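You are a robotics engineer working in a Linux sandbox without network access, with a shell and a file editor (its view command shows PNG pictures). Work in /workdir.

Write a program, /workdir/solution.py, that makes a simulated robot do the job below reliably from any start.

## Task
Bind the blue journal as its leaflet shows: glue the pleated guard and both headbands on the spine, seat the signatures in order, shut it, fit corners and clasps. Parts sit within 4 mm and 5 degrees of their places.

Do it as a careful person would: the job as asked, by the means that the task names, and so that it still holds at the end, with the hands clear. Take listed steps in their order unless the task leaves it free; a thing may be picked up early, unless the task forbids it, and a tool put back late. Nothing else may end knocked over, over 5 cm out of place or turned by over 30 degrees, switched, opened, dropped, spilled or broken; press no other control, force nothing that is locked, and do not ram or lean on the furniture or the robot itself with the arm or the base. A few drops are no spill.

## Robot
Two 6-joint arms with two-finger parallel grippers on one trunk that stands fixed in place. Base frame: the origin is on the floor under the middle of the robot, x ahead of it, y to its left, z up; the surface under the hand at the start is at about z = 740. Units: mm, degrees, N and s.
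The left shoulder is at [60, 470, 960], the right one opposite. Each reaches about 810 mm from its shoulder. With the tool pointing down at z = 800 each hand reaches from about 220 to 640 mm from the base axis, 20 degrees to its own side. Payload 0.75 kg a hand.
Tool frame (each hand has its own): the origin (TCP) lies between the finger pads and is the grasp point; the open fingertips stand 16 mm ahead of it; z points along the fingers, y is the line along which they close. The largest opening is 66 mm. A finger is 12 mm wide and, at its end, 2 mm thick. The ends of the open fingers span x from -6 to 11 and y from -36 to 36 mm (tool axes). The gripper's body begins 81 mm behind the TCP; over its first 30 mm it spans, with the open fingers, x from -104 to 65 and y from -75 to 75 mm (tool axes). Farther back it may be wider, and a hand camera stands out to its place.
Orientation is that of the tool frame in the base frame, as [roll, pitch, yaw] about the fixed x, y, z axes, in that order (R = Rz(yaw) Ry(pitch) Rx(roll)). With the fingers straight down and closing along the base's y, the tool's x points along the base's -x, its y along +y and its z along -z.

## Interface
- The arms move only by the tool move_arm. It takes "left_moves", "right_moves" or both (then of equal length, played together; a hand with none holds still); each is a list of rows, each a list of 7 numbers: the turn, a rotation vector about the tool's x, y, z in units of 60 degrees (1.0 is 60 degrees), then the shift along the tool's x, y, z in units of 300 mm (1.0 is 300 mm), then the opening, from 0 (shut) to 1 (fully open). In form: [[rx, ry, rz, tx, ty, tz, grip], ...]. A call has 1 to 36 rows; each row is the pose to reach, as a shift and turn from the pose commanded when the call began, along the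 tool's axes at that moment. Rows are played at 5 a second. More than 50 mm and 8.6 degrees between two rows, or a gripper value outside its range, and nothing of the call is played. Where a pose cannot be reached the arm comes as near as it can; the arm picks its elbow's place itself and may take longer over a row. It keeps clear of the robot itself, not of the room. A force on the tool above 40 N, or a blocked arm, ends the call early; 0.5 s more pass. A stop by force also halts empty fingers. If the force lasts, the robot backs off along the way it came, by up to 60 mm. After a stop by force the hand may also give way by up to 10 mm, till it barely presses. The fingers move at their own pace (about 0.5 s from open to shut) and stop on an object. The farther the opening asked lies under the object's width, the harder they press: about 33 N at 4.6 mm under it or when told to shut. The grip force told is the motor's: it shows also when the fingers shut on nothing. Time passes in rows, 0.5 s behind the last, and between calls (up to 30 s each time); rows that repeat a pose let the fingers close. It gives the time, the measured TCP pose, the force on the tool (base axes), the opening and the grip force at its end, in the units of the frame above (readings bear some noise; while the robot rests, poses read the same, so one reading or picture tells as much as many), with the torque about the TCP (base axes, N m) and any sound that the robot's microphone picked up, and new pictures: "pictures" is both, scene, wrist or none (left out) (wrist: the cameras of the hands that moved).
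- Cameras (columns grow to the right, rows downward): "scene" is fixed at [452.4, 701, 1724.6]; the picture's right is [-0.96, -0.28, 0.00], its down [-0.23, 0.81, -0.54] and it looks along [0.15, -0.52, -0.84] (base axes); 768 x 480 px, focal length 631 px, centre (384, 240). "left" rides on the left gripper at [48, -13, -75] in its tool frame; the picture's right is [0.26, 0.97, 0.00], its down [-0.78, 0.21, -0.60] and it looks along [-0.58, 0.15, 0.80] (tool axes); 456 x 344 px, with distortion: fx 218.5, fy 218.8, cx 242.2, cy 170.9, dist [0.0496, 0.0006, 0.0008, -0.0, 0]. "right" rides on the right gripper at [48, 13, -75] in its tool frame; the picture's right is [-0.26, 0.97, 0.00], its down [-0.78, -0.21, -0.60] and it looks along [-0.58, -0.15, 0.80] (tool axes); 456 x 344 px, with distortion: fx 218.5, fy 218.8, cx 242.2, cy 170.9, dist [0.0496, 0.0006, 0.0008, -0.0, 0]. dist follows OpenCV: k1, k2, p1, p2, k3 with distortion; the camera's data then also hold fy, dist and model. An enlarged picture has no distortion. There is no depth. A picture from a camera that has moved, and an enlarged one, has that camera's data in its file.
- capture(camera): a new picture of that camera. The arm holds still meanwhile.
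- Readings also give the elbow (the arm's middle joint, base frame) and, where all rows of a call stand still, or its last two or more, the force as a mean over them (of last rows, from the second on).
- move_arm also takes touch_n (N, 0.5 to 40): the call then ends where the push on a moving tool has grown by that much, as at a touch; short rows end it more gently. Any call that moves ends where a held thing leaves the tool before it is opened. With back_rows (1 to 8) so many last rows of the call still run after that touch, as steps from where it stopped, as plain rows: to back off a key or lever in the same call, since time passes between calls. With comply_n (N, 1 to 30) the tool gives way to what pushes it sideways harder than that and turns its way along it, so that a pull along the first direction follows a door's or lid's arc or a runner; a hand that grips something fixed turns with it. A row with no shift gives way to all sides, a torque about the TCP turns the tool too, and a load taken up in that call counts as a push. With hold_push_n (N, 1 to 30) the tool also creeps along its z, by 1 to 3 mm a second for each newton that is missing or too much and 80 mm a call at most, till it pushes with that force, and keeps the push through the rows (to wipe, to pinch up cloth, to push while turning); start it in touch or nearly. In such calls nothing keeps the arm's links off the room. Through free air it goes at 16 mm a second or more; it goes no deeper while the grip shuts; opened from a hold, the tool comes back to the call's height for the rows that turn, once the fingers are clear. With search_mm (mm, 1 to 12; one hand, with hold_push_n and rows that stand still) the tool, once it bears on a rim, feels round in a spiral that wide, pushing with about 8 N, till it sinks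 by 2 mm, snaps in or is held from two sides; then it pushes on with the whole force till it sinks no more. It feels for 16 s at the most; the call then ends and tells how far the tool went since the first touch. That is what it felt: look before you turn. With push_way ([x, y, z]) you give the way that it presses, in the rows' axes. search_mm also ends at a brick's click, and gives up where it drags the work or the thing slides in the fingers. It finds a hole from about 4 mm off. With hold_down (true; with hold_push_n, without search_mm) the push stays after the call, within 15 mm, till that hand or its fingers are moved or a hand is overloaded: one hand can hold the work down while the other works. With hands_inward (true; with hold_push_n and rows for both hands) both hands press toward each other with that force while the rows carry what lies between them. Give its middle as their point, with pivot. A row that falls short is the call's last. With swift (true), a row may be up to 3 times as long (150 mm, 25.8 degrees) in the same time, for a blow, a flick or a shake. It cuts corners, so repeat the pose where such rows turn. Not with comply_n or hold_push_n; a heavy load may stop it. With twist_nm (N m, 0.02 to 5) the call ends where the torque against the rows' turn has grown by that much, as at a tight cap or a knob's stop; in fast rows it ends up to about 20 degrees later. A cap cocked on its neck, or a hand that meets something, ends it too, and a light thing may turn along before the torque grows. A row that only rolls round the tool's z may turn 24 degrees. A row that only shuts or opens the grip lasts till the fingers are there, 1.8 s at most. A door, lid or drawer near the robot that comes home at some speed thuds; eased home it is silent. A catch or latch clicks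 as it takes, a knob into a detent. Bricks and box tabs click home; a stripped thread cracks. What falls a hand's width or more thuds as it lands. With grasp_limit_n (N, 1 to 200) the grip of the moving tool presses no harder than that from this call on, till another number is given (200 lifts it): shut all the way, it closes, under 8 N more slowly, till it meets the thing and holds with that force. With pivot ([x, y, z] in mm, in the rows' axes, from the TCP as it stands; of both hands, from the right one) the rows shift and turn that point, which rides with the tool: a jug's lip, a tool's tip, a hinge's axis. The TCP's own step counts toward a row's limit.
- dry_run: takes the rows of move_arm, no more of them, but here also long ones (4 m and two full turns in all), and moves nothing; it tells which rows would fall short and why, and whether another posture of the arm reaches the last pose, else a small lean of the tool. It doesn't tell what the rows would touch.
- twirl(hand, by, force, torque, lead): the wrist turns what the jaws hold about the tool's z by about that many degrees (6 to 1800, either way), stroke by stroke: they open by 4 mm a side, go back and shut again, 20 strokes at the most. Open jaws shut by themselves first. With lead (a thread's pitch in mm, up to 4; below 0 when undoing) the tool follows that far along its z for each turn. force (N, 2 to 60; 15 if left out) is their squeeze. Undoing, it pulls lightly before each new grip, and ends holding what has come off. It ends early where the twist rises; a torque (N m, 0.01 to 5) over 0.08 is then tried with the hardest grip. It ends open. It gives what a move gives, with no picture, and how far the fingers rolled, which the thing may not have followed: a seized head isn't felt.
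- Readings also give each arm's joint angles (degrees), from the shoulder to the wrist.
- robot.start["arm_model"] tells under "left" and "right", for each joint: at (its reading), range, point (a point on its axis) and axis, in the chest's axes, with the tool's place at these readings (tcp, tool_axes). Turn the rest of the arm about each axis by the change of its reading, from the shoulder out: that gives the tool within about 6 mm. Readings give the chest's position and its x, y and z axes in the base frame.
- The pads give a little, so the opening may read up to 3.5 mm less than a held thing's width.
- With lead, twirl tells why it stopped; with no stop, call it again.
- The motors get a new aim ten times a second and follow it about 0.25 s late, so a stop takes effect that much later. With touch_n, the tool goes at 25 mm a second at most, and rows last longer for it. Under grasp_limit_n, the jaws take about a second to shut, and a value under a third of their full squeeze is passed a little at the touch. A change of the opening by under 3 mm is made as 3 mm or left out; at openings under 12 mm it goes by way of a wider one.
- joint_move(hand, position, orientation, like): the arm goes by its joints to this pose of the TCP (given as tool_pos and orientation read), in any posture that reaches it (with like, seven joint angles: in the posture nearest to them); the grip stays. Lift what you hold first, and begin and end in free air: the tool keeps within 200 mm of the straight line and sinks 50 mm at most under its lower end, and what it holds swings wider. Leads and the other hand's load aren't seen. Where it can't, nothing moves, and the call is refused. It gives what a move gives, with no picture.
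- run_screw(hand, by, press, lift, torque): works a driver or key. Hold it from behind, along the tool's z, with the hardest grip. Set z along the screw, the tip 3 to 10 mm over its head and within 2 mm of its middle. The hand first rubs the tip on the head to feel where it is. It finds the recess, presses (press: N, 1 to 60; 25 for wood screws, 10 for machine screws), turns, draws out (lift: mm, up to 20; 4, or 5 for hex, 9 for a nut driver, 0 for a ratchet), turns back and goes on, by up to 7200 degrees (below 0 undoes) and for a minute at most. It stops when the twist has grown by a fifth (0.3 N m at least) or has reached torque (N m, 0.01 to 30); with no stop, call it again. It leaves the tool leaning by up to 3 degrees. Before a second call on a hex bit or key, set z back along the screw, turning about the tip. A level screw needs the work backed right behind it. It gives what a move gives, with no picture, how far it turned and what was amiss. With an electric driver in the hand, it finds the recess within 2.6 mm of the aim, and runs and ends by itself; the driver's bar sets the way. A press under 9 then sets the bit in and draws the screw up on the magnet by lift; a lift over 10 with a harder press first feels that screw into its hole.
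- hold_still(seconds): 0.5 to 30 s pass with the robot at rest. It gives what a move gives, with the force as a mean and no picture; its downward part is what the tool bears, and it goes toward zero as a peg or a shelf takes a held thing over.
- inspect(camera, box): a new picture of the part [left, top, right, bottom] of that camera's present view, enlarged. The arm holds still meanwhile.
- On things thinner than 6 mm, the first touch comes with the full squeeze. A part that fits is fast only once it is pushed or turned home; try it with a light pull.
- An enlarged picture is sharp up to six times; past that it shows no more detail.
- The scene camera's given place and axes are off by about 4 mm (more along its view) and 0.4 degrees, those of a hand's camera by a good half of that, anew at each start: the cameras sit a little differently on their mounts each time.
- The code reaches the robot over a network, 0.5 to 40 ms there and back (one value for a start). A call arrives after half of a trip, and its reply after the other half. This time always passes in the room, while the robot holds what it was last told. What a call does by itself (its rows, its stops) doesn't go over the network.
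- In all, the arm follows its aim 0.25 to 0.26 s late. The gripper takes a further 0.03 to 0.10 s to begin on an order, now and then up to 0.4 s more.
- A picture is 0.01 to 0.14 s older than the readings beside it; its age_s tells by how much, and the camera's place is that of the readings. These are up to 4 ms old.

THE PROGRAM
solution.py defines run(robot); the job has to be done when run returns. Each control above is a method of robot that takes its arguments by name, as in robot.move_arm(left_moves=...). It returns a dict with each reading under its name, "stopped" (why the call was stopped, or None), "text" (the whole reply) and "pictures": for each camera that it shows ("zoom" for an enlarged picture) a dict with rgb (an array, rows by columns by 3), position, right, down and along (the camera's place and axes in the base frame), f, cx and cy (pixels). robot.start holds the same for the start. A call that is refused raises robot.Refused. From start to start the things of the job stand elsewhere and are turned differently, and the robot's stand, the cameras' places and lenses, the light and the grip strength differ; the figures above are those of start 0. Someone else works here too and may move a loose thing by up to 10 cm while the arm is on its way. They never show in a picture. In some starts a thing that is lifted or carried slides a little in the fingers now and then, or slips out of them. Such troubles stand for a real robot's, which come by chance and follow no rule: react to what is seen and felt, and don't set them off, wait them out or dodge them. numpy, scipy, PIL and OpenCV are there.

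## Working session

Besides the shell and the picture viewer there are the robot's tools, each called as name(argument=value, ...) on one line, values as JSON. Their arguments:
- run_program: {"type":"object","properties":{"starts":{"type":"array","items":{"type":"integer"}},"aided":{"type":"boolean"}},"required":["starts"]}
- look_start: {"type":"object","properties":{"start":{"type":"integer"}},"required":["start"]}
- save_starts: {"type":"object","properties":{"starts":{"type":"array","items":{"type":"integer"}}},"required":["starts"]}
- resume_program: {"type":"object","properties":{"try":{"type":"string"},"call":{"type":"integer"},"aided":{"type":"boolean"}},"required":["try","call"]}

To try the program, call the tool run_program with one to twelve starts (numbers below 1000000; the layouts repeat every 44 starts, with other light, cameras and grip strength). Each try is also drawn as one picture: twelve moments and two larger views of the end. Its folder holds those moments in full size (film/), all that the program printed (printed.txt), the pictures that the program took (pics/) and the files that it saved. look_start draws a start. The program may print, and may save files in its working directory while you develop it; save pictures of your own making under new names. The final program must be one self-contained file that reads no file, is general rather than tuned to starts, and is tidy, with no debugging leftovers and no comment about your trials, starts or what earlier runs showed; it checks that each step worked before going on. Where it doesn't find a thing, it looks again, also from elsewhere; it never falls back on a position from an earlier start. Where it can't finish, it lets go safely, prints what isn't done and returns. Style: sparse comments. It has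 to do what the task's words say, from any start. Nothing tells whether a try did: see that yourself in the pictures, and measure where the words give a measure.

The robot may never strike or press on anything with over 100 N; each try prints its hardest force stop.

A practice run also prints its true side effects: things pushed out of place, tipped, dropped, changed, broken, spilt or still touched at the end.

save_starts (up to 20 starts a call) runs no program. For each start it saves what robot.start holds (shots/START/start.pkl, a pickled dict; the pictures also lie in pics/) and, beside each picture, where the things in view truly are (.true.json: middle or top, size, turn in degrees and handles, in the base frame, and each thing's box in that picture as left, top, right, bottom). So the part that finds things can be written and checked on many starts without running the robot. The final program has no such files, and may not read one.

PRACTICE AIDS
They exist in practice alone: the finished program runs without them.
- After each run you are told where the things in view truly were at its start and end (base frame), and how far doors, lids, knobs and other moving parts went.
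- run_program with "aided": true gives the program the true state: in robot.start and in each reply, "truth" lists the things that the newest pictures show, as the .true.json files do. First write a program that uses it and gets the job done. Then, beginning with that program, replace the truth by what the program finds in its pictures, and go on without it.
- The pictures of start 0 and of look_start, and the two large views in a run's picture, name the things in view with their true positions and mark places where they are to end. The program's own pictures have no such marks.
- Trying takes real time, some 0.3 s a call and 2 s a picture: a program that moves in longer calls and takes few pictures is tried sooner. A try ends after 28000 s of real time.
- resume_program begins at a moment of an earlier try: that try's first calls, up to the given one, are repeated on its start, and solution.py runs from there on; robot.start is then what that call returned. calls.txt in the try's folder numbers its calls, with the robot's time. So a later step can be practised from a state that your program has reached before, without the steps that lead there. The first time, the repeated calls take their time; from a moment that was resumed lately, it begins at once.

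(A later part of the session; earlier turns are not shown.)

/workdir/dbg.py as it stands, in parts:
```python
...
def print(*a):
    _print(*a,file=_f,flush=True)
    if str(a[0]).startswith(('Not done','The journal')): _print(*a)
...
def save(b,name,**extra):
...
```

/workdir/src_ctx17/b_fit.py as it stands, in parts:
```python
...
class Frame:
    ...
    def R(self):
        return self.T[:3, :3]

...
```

View /workdir/runs/084_start2018/film.png

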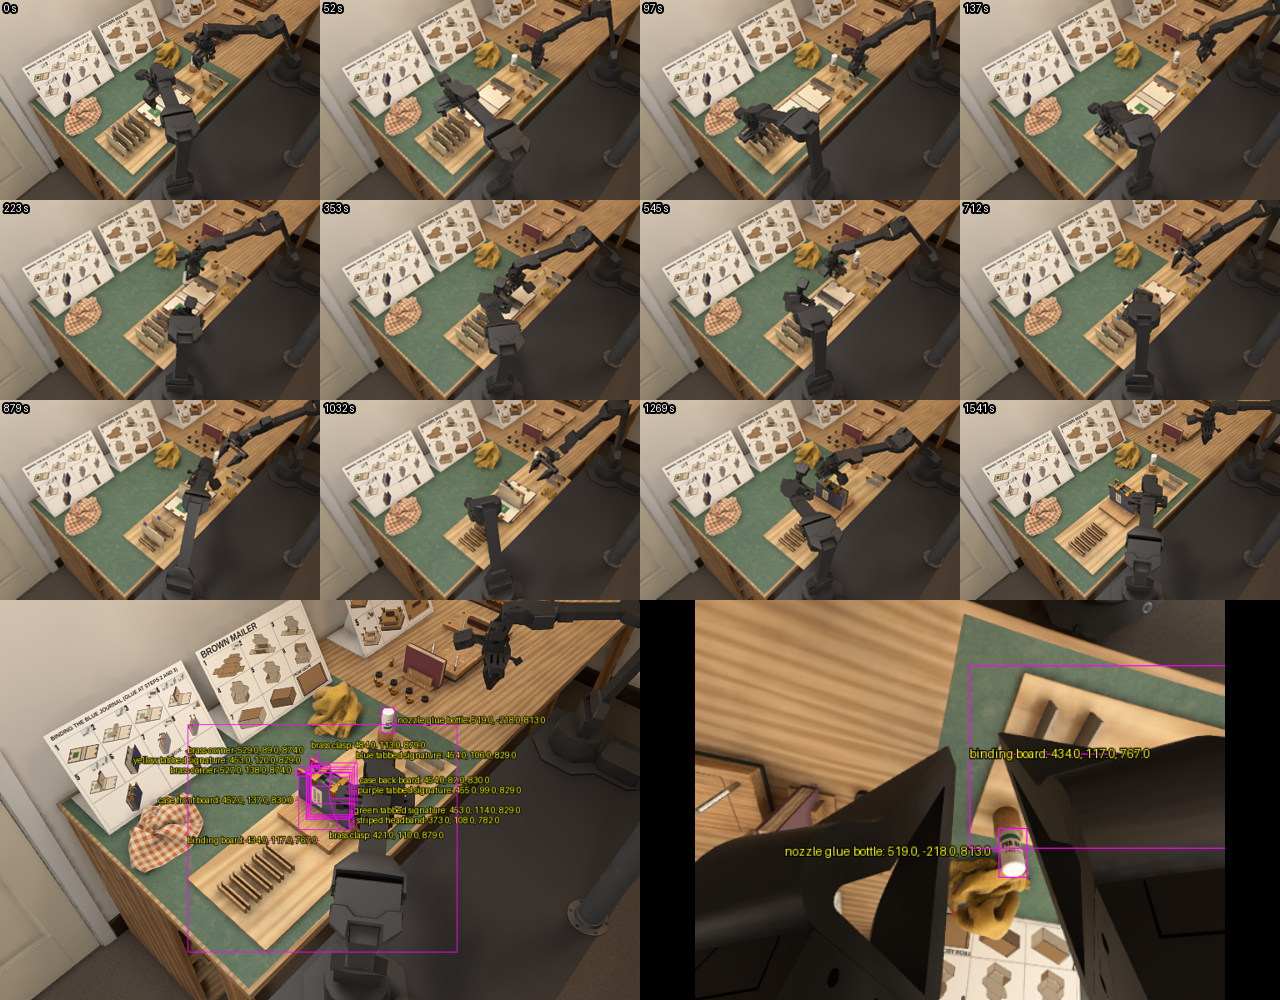

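View /workdir/runs/084_start2023/film.png

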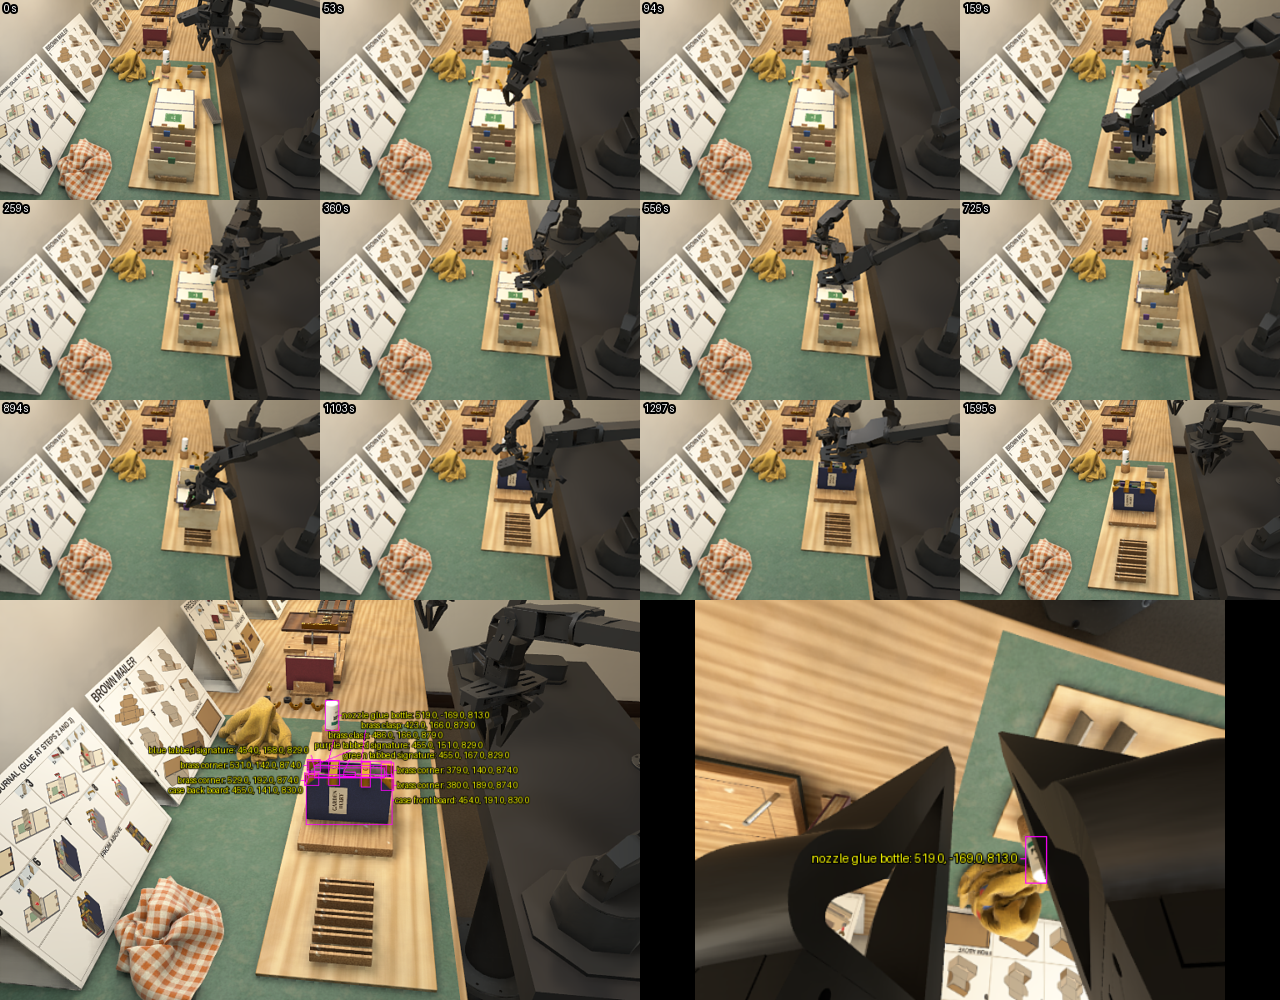

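```bash
cd /workdir && cat > chk084.py <<'EOF'
import numpy as np
D={
2012:dict(f=(452,190),b=(453,142),yaw=-89,g=(453,165),h=[(372,163)],s=[(452,182),(452,175),(452,165),(453,159),(453,153)],c=[(377,188),(526,192),(527,144),(377,141)],k=[(484,169),(419,167)]),
2013:dict(f=(453,184),b=(454,134),yaw=-88.5,g=(454,159),h=[(373,157)],s=[(453,176),(454,166),(454,159),(454,151),(454,144)],c=[(377,182),(528,186),(529,135),(378,133)],k=[(421,158),(486,160)]),
2014:dict(f=(451,88),b=(453,39),yaw=-87.5,g=(453,62),h=[(371,59)],s=[(451,76),(453,67),(453,61),(453,55),(454,48)],c=[(376,84),(526,91),(528,42),(377,35)],k=[(484,65),(420,62)]),
2015:dict(f=(452,139),b=(453,89),yaw=-88.7,g=None,h=[(372,113)],s=[(453,130),(452,121),(452,113),(452,106),(452,99)],c=[(376,137),(527,141),(528,91),(377,88)],k=[(485,116),(421,115)]),
2016:dict(f=(499,86),b=(500,37),yaw=-88.4,g=(500,61),h=[(418,60)],s=[(499,75),(499,68),(500,61),(501,54),(500,47)],c=[(423,84),(573,88),(574,39),(424,35)],k=[(531,63),(467,62)]),
2017:dict(f=(452,143),b=(453,94),yaw=-89,g=None,h=[],s=[(451,133),(451,126),(451,119),(451,112),(452,104)],c=[(377,142),(527,144),(528,96),(376,93)],k=[(420,119),(484,120)]),
2018:dict(f=(452,137),b=(454,87),yaw=-88,g=(454,112),h=[(373,108)],s=[(453,128),(453,120),(453,114),(454,106),(455,99)],c=[(527,138),(529,89)],k=[(484,113),(421,110)]),
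2019:dict(f=(502,40),b=(502,-10),yaw=-89,g=(502,14),h=[(421,13)],s=[(501,28),(502,21),(503,15),(502,9),(503,0)],c=[(427,38),(576,40),(427,-12),(577,-9)],k=[(534,16),(470,14)]),
2020:dict(f=(553,144),b=(553,95),yaw=-90,g=(553,119),h=[(472,119)],s=[(554,135),(552,126),(553,119),(553,113),(553,105)],c=[(478,144),(628,144),(478,95),(628,95)],k=[(585,121),(521,120)]),
2021:dict(f=(453,140),b=(453,90),yaw=-90,g=(453,114),h=[(371,115)],s=[(453,129),(452,121),(452,114),(454,107),(453,100)],c=[(377,140),(527,140),(528,91),(377,90)],k=[(421,115),(485,117)]),
2022:dict(f=(453,141),b=(454,92),yaw=-89,g=(455,116),h=[],s=[(454,130),(454,123),(454,116),(455,108),(456,101)],c=[(378,139),(528,142),(379,90),(529,93)],k=[(485,118),(422,117)]),
2023:dict(f=(454,191),b=(455,141),yaw=-89,g=(455,165),h=[(536,167)],s=[(454,182),(455,175),(455,167),(454,158),(455,151)],c=[(380,189),(529,192),(531,142),(379,140)],k=[(486,166),(423,166)]),
}
for n,d in D.items():
    o=(np.array(d['f'])+d['b'])/2; a=np.radians(d['yaw']+90); R=np.array([[np.cos(a),np.sin(a)],[-np.sin(a),np.cos(a)]])
    L=lambda p:R@(np.array(p)-o)
    e=lambda ps,t:max([np.linalg.norm(np.abs(L(p))-t) for p in ps],default=np.nan)
    print(n,'guard %.1f'%(np.linalg.norm(L(d['g'])) if d['g'] else np.nan),'band %.1f'%e(d['h'],(79.7,0)),
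      'sig %.1f'%max(np.linalg.norm(L(p)-(0,y)) for p,y in zip(d['s'],(14.4,7.2,0,-7.2,-14.4))),'corner %.1f'%e(d['c'],(75.5,25)),'clasp %.1f'%e(d['k'],(32,0)))
EOF
python3 chk084.py; ls runs/084_start2018/pics | wc -l; ls runs/084_start2018/pics | tail -60; tail -5 runs/084_start2018/calls.txt | cut -c1-200; cat show.py mont.py
```

```text
2012 guard 1.1 band 1.8 sig 1.8 corner 2.2 clasp 2.5
2013 guard 0.5 band 0.8 sig 2.6 corner 1.2 clasp 0.5
2014 guard 1.8 band 1.7 sig 3.9 corner 1.3 clasp 0.1
2015 guard nan band 1.2 sig 1.8 corner 0.9 clasp 1.8
2016 guard 0.7 band 2.0 sig 1.3 corner 1.7 clasp 1.5
2017 guard nan band nan sig 1.8 corner 1.7 clasp 1.2
2018 guard 1.0 band 1.3 sig 2.0 corner 1.7 clasp 1.0
2019 guard 1.0 band 1.4 sig 1.6 corner 1.7 clasp 0.4
2020 guard 0.5 band 1.4 sig 1.5 corner 0.7 clasp 1.5
2021 guard 1.0 band 2.3 sig 1.6 corner 1.5 clasp 2.0
2022 guard 1.6 band nan sig 2.5 corner 1.3 clasp 1.2
2023 guard 1.1 band 1.9 sig 1.9 corner 1.6 clasp 0.7
786
882_zoom.json
882_zoom.png
883_zoom.json
883_zoom.png
884_zoom.json
884_zoom.png
885_zoom.json
885_zoom.png
908_zoom.json
908_zoom.png
909_zoom.json
909_zoom.png
910_zoom.json
910_zoom.png
911_zoom.json
911_zoom.png
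914_zoom.json
914_zoom.png
915_zoom.json
915_zoom.png
919_zoom.json
919_zoom.png
920_zoom.json
920_zoom.png
934_zoom.json
934_zoom.png
935_zoom.json
935_zoom.png
936_zoom.json
936_zoom.png
937_zoom.json
937_zoom.png
942_zoom.json
942_zoom.png
943_zoom.json
943_zoom.png
944_zoom.json
944_zoom.png
945_zoom.json
945_zoom.png
969_zoom.json
969_zoom.png
970_zoom.json
970_zoom.png
971_zoom.json
971_zoom.png
972_zoom.json
972_zoom.png
977_zoom.json
977_zoom.png
978_zoom.json
978_zoom.png
992_zoom.json
992_zoom.png
993_zoom.json
993_zoom.png
997_zoom.json
997_zoom.png
998_zoom.json
998_zoom.png
1342 1530.4 s move_arm
1343 1531.8 s move_arm
1344 1534.7 s move_arm
1345 1537.3 s move_arm
1346 1540.7 s move_arm
import sys,pickle,glob,re
exec(open('/workdir/dev.py').read())
d=sys.argv[1] if '/' in sys.argv[1] else sorted(glob.glob(f'/workdir/runs/*_start{sys.argv[1]}'))[-1]
raw=sys.argv[2].startswith('!')
L=[l for l in pickle.load(open(d+'/log.pkl','rb')) if re.search(sys.argv[2].lstrip('!'),l['name'])]
a=sys.argv[4].split(':') if len(sys.argv)>4 else ['','']
L=L[slice(*[int(x) if x else None for x in a])];cols=int(sys.argv[3]) if len(sys.argv)>3 else 3
ims=[];w=min(1300//cols,650)
for l in L:
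    im=cv2.imdecode(l['pic']['jpg'] if raw or l.get('shown') is None else l['shown'],1);im=cv2.resize(im,(w,int(w*im.shape[0]/im.shape[1])),interpolation=cv2.INTER_AREA);cv2.putText(im,l['name'],(3,14),0,.5,(0,0,0),3);cv2.putText(im,l['name'],(3,14),0,.5,(255,255,0),1);ims.append(im)
sheet(ims,cols);print(d,len(ims))
import sys,glob
from PIL import Image
def mont(fs,out='v/m.png',cols=2,scale=1):
    ims=[Image.open(f).convert('RGB') for f in fs]
    if scale!=1: ims=[i.resize((int(i.width*scale),int(i.height*scale)),Image.LANCZOS) for i in ims]
    w=max(i.width for i in ims);h=max(i.height for i in ims)
    M=Image.new('RGB',(w*min(cols,len(ims)),h*((len(ims)+cols-1)//cols)))
    for k,i in enumerate(ims): M.paste(i,((k%cols)*w,(k//cols)*h))
    M.save(out)
if __name__=='__main__':
    cols=int(sys.argv[1]);sc=float(sys.argv[2]);mont(sys.argv[3:],cols=cols,scale=sc)
```

```bash
cd /workdir && grep -n "def " src/i_job.py; sed -n "$(grep -n 'def steps' src/i_job.py | cut -d: -f1),+25p" src/i_job.py; sed -n "$(grep -n 'def verify' src/i_job.py | cut -d: -f1),+40p" src/i_job.py
```

```text
19:def amiss(part, goals):
26:    def __init__(self, robot):
38:    def steps(self):
50:    def begin(self):
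59:    def tidy(self):
74:    def need(self, shapes):
82:    def cramped(self, part):
88:    def berth(self, hand):
96:    def station(self, hand):
102:    def spare(self, shape):
107:    def ready(self, shape, goals, count=1):
123:    def band_goals(self, way, up=0):
128:    def guard_goals(self):
131:    def lay_out(self):
147:    def put_away(self, but=None):
154:    def fetch(self, shape, goals):
169:    def mind_bottle(self):
194:    def stow_bottle(self):
198:    def glue_age(self, place):
201:    def glue(self, places):
215:    def lay_bead(self, bead, height):
233:    def shows_glue(self, bead):
235:        def ripples(A, B, pieces):
248:    def fit(self, place, shape, goals, put_on, also=(), drop=0):
273:    def verify(self, place, goals, also):
297:    def fit_guard(self):
300:        def put_on(goal, tries):
319:    def fit_band(self, way):
322:        def put_on(goal, tries):
332:    def slip_on(self, goal, tries, up, cover=None, aside=0 * X):
341:    def bound(self):
345:    def fore_edge(self):
348:    def fit_clasp(self, x):
358:    def fit_corner(self, cover, way):
364:    def seat(self, k):
409:    def hinge(self, cover):
412:    def angle(self, cover):
415:    def swung(self, cover, angle):
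419:    def shut(self, hand, cover):
421:        def at(angle, manner, back=0, under=0):
428:        def cost(manner):
455:    def square(self, least):
467:    def sight_boards(self):
476:    def press_boards(self, hand):
495:    def measure_angle(self, hand, cover):
508:    def fallen(self, part):
520:    def withdraw(self, hand):
533:    def recover(self):
547:    def attempt(self, step, tries=7):
560:    def slide_back(self):
565:    def let_go(self):
574:    def work(self):
589:def run(robot):
    def steps(self):
        steps = [('finding the binding board', self.begin), ('tidying the parts', partial(self.attempt, self.tidy, 3)),
                 ('laying out guard and headbands', self.lay_out), ('the pleated guard', self.fit_guard)]
        steps += [('a headband', partial(self.fit_band, way)) for way in (1, -1)] + [('putting the glue bottle back', self.stow_bottle)]
        steps += [(f'the {colour} signature', partial(self.seat, k)) for k, colour in enumerate(ORDER)]
        steps += [(f'shutting the {cover.name}', partial(self.shut, hand, cover)) for hand, cover in zip(self.hands, self.covers)]
        steps += [('a clasp', partial(self.fit_clasp, x)) for x in (32, -32)]
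        steps += [('a corner', partial(self.fit_corner, cover, way)) for cover in self.covers for way in (1, -1)]
        return steps + [('the last squaring of the boards', partial(self.square, 89))]

    # -- getting ready

    def begin(self):
        for hand in self.hands:
            hand.find_mount()
        self.find(self.board, self.marks(), 240, (-8, -4, 0, 4, 8))
        self.park()
        self.find_board(8, (0,))
        self.table.T = self.board.T
        self.read_rack(self.signatures)

    def tidy(self):
        """Parts that would be pushed aside or be hard to get at once the binding board is moved go to free places on it.

        The guard, which needs the most room, goes first; those behind the board can wait."""
        self.put_away()
    def verify(self, place, goals, also):
        """Looks at how a part sits, and from elsewhere if it seems not to. One that is stuck nearly right has to stay."""
        hand, part, glued = self.right, self.fitted[place], place in BEADS
        landed, tilt = part.local, 0.3 if glued else 1.5
        part.play, part.stray = spread((0.2, 0.2, 0.05), (0.03, 0.03, 0.2)), spread(4, 10)
        for yaw in (70, 35):
            part.local, part.cov = landed, spread((1, 1, 0.6), (tilt, tilt, 1))
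            eyes = self.watch(hand, part.middle, hand.meant, yaw)
            seen = self.look(eyes, [part, self.spine, *also], close_ups(part.shape, [part.T])).share(part)
            mm, degrees = amiss(part, goals())
            self.note('fitted', None, part=part, share=seen, mm=mm, degrees=degrees)
            if part.shape is not GUARD:
                part.cov = NO_MARK
            if seen > 0.3 and mm < 3.7 and degrees < (8 if part.shape is CORNER else 4.7):
                return
            hand.line(self.hover(hand, hand.meant, 25), 10)
        if glued and seen > 0.3 and mm < 8 and degrees < 30:
            return self.flaws.append(f'the {part.name} is not quite in its place')
        del self.fitted[place]
        if seen <= 0.3:
            part.attach(self.board)
            self.doubt(part)
        raise Trouble(f'the {part.name} does not sit right')

    def fit_guard(self):
        hand = self.right

        def put_on(goal, tries):
            """It drops the last bit, so that it lies flat when the glue takes; the arm is relaxed lest it creep on meanwhile."""
            self.bring(hand, goal, 11)
            for limit in np.geomspace(0.4, 3, 12) + tries / 2:
                T = above(goal() @ inv(hand.held.local), GUARD_DROP)
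                hand.settle(T, -7 * Z, tries=1)
                hand.relax()
                miss = gap_between(T, hand.tool.T)
                self.note('down', None, miss=np.r_[limit, -miss[:3]])
                if np.linalg.norm(miss * [0.5, 1, 0.2, 0.3, 0.3, 0.6]) < limit:
                    return True
            return False

        self.fit('guard', GUARD, self.guard_goals, put_on, drop=GUARD_DROP)
```

```bash
cd /workdir && cat runs/084_start2018/pics/998_zoom.json; echo; python3 - <<'EOF'
import glob,re,os
from mont import mont
fs=sorted(glob.glob('runs/084_start2018/pics/*.png'),key=lambda f:int(os.path.basename(f).split('_')[0]))
print([os.path.basename(f) for f in fs[-40:]])
from PIL import Image,ImageDraw
ims=[]
for f in fs[-30:]:
    im=Image.open(f).convert('RGB').resize((260,196));ImageDraw.Draw(im).text((3,3),os.path.basename(f),fill=(0,255,255));ims.append(im)
M=Image.new('RGB',(260*5,196*6))
for k,i in enumerate(ims):M.paste(i,(k%5*260,k//5*196))
M.save('v/end2018.png')
EOF
```

```text
{"position": [336.6, -204.2, 900.8], "right": [0.3139, 0.5206, 0.794], "down": [0.7515, -0.6474, 0.1273], "along": [0.5802, 0.5568, -0.5945], "f": 343.0, "cx": 342.9, "cy": 259.5, "age_s": 0.044}
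['1255_zoom.png', '1256_zoom.png', '1261_zoom.png', '1262_zoom.png', '1271_zoom.png', '1272_zoom.png', '1273_zoom.png', '1274_zoom.png', '1278_zoom.png', '1279_zoom.png', '1280_zoom.png', '1281_zoom.png', '1299_zoom.png', '1300_zoom.png', '1301_zoom.png', '1302_zoom.png', '1305_zoom.png', '1306_zoom.png', '1310_zoom.png', '1311_zoom.png', '1323_zoom.png', '1324_zoom.png', '1325_zoom.png', '1326_zoom.png', '1331_zoom.png', '1332_zoom.png', '1333_zoom.png', '1334_zoom.png', '1356_zoom.png', '1357_zoom.png', '1358_zoom.png', '1359_zoom.png', '1361_zoom.png', '1362_zoom.png', '1369_zoom.png', '1374_zoom.png', '1375_zoom.png', '1385_zoom.png', '1390_zoom.png', '1391_zoom.png']
```

View /workdir/v/end2018.png

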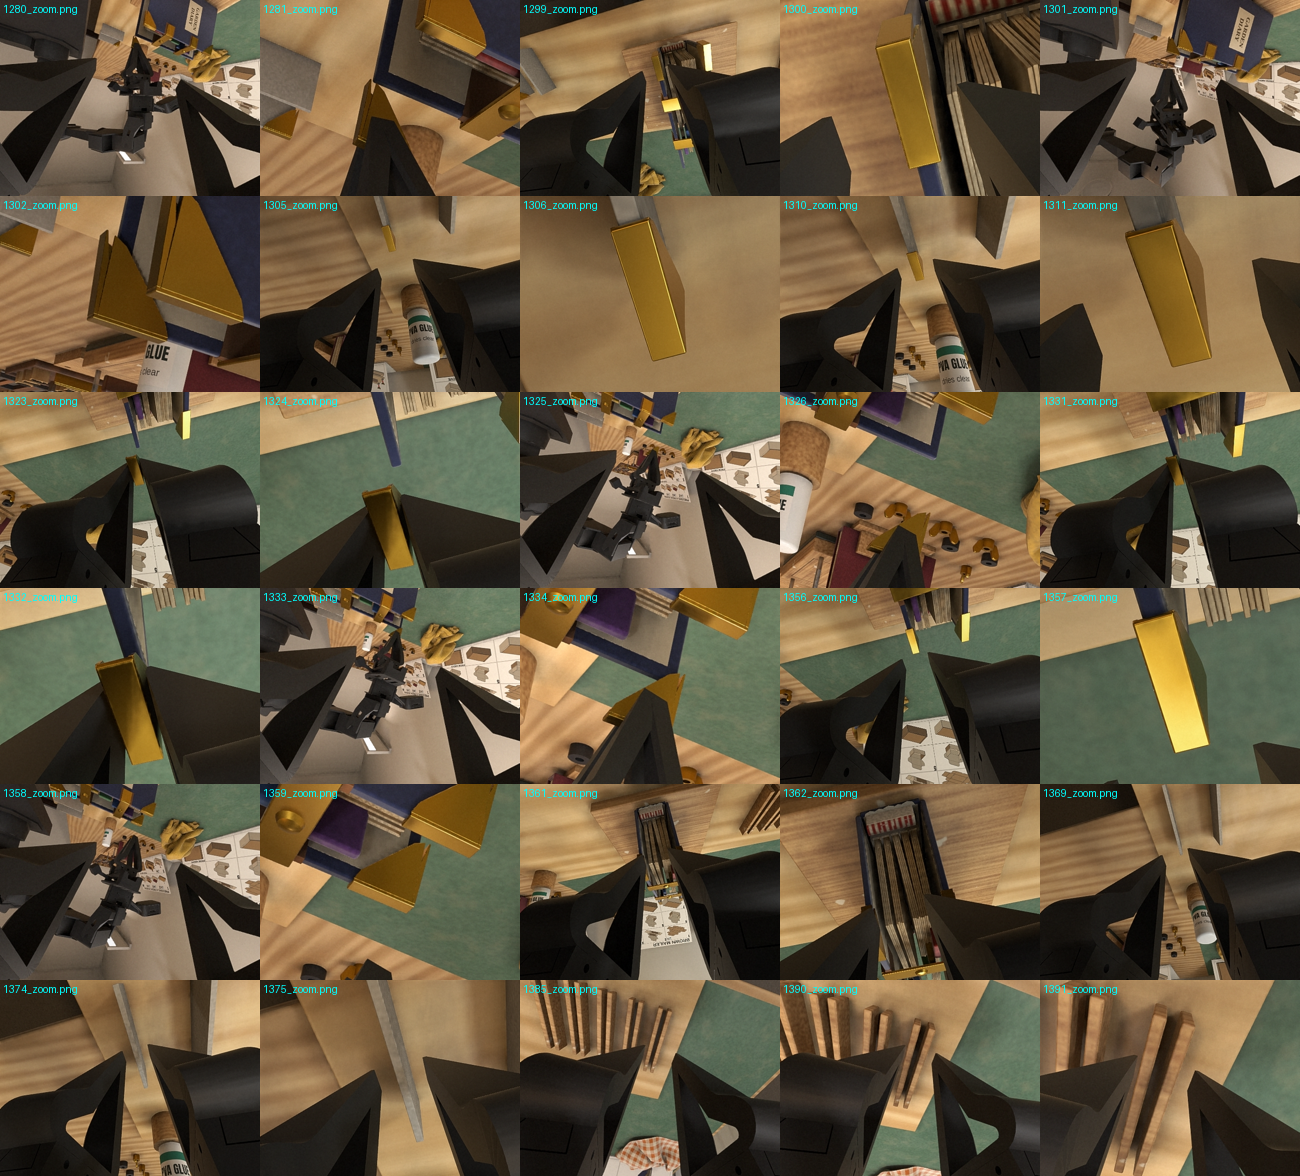

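```bash
cd /workdir && python3 - <<'EOF'
import glob,re,os
from PIL import Image,ImageDraw
num=lambda f:int(os.path.basename(f).split('_')[0])
fs=sorted(glob.glob('runs/084_start2015/pics/*.png'),key=num)
groups=[]
for f in fs:
    if groups and num(f)==num(groups[-1][-1])+1: groups[-1].append(f)
    else: groups.append([f])
sel=[g for g in groups if 200<num(g[0])<620]
print(len(sel))
ims=[]
for g in sel:
    f=g[min(1,len(g)-1)]
    im=Image.open(f).convert('RGB').resize((162,122));ImageDraw.Draw(im).text((3,3),f'{num(g[0])} n{len(g)}',fill=(0,255,255));ims.append(im)
M=Image.new('RGB',(162*8,122*((len(ims)+7)//8)))
for k,i in enumerate(ims):M.paste(i,(k%8*162,k//8*122))
M.save('v/seq2015.png')
EOF
```

```text
35
```

View /workdir/v/seq2015.png

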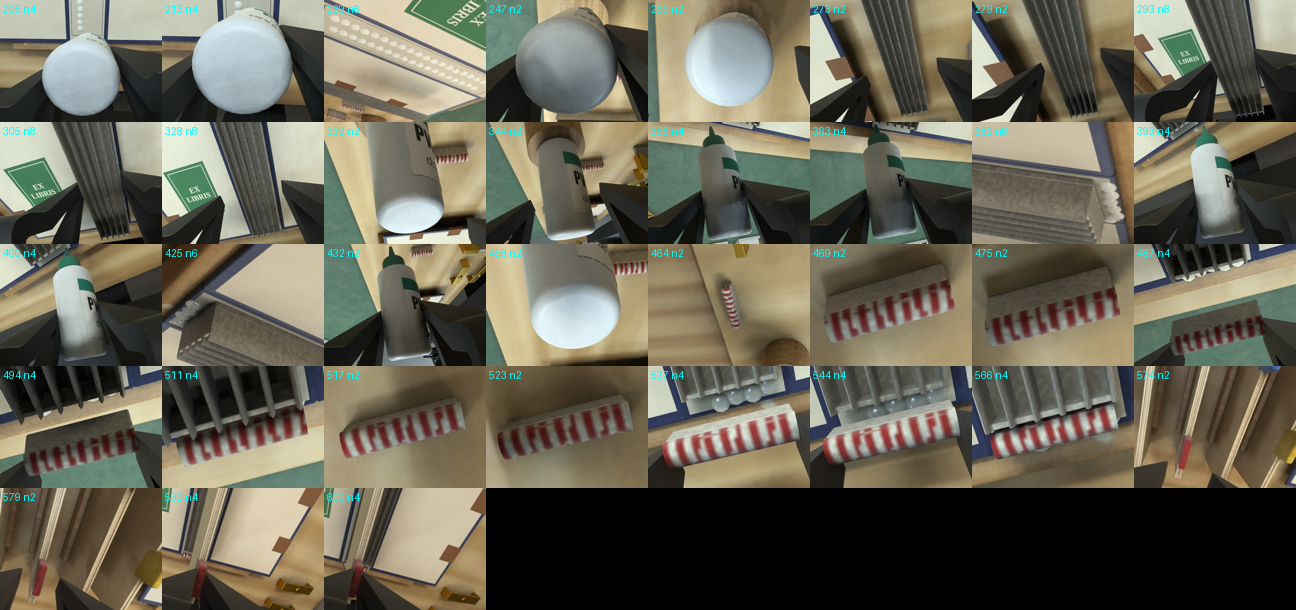

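```bash
cd /workdir && cat > bands084.py <<'EOF'
import glob,re,os,sys,numpy as np
from PIL import Image,ImageDraw
num=lambda f:int(os.path.basename(f).split('_')[0])
def red(f):
    a=np.asarray(Image.open(f).convert('RGB').resize((160,120))).astype(float)
    m=(a[...,0]>1.9*a[...,1])&(a[...,0]>1.7*a[...,2])&(a[...,0]>50)
    return (m[:,1:]!=m[:,:-1]).sum(1).max()
run=sys.argv[1];rows=[]
for d in sorted(glob.glob(f'runs/{run}_start*')):
    fs=sorted(glob.glob(d+'/pics/*.png'),key=num);G=[]
    for f in fs:
        if G and num(f)==num(G[-1][-1])+1: G[-1].append(f)
        else: G.append([f])
    sel=[G[k] for k in range(2,len(G)) if num(G[k][0])<950 and len(G[k])==4 and len(G[k-1])==4 and num(G[k][0])-num(G[k-1][0])>11 and red(G[k-1][1])>=6 and red(G[k][1])>=6][:2]
    print(d,[num(g[0]) for g in sel])
    row=[]
    for g in sel:
        for f in (g[1],g[3]):
            im=Image.open(f).convert('RGB').resize((320,240));ImageDraw.Draw(im).text((3,3),d[-4:]+' '+str(num(f)),fill=(0,255,255));row.append(im)
    rows.append(row)
for h in (0,1):
    M=Image.new('RGB',(1280,240*6))
    for r,row in enumerate(rows[6*h:6*h+6]):
        for c,i in enumerate(row):M.paste(i,(c*320,r*240))
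    M.save(f'v/bands{run}_{h}.png')
EOF
python3 bands084.py 084
```

```text
runs/084_start2012 [515, 546]
runs/084_start2013 [611, 663]
runs/084_start2014 [539, 594]
runs/084_start2015 [511, 566]
runs/084_start2016 [521, 582]
runs/084_start2017 [662]
runs/084_start2018 [599]
runs/084_start2019 [543, 595]
runs/084_start2020 [504, 553]
runs/084_start2021 [575, 626]
runs/084_start2022 [713, 768]
runs/084_start2023 [552, 598]
```

View /workdir/v/bands084_0.png

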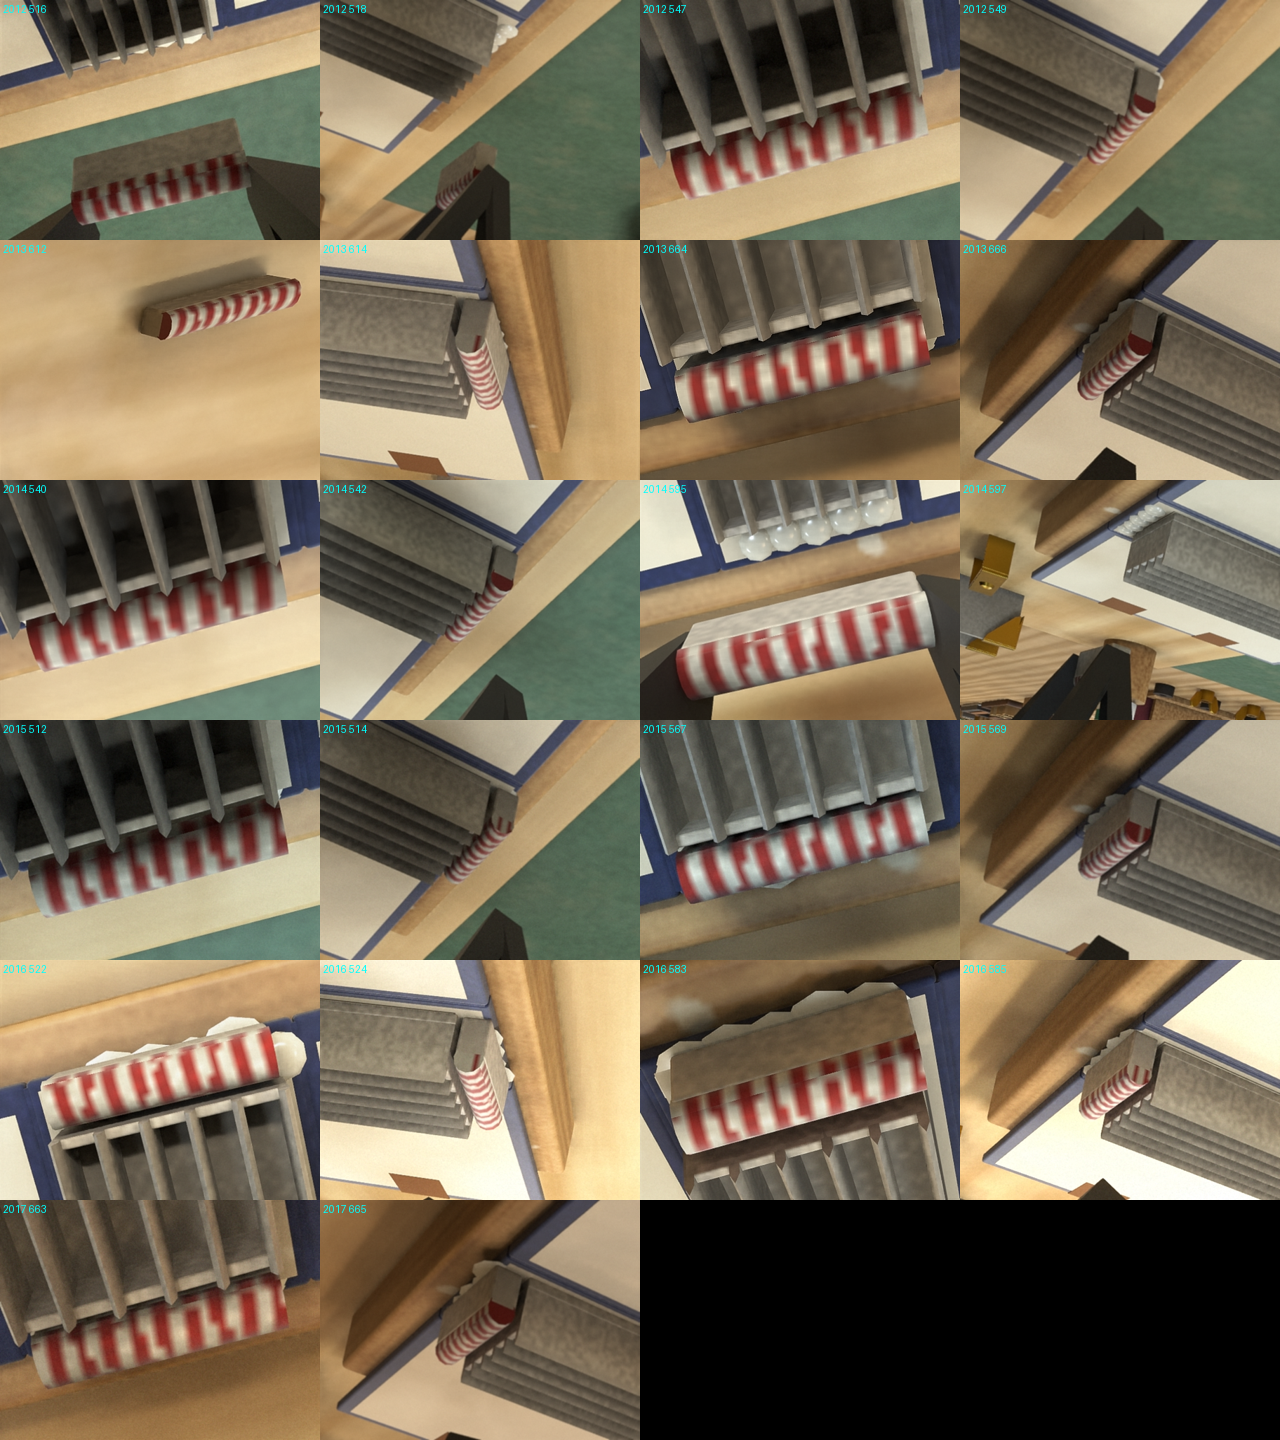

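View /workdir/v/bands084_1.png

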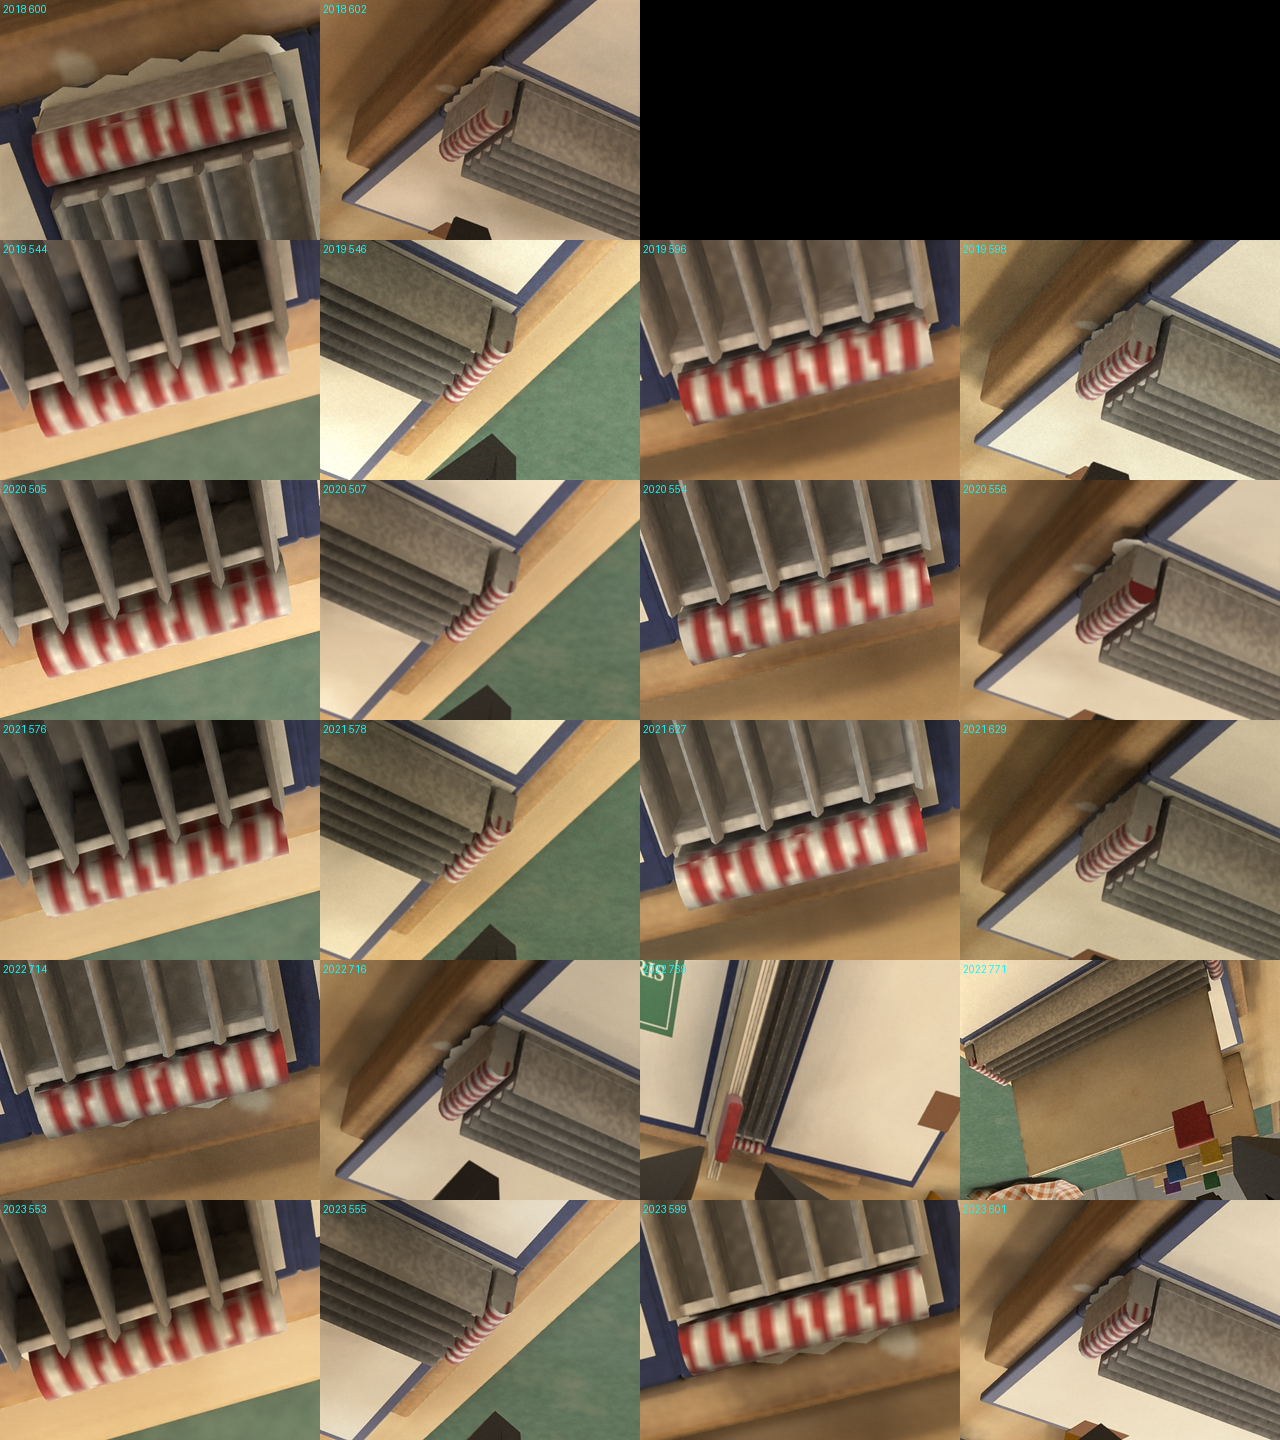

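```bash
cd /workdir && python3 - <<'EOF'
import glob,re,os
from PIL import Image,ImageDraw
num=lambda f:int(os.path.basename(f).split('_')[0])
M=Image.new('RGB',(1280,720))
for r,(s,n) in enumerate(((2017,662),(2018,599),(2022,713))):
    fs=sorted(glob.glob(f'runs/084_start{s}/pics/*.png'),key=num);G=[]
    for f in fs:
        if G and num(f)==num(G[-1][-1])+1: G[-1].append(f)
        else: G.append([f])
    k=[num(g[0]) for g in G].index(n)
    print(s,[(num(g[0]),len(g)) for g in G[k-9:k+1]])
    j=k-1
    while len(G[j])>=4: j-=1
    while len(G[j])<4: j-=1
    for c,f in enumerate(G[j][:4]):
        im=Image.open(f).convert('RGB').resize((320,240));ImageDraw.Draw(im).text((3,3),f'{s} {num(f)}',fill=(0,255,255));M.paste(im,(c*320,r*240))
M.save('v/far3.png')
EOF
grep -n -i -E '#|"""' solution.py | grep -i -E "start|trial|run |runs|earlier|seen in|try [0-9]|practice" | head; grep -c "" solution.py; grep -n "print(" solution.py; cmp solution.py solution_084.py && echo same
```

```text
2017 [(560, 2), (566, 2), (581, 4), (588, 4), (609, 4), (616, 2), (622, 2), (636, 4), (643, 4), (662, 4)]
2018 [(501, 2), (507, 2), (519, 4), (526, 4), (553, 4), (559, 2), (564, 2), (576, 4), (583, 4), (599, 4)]
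2022 [(621, 2), (626, 2), (636, 4), (644, 4), (667, 4), (674, 2), (681, 2), (691, 4), (698, 4), (713, 4)]
1087:        """Joint angles from start to T through free air: directly where there is room, else over the top."""
2374
2340:                print(f'Trouble: {trouble}')
2370:        print('Not done: ' + '; '.join(undone) if undone else 'The journal is bound.')
same
```

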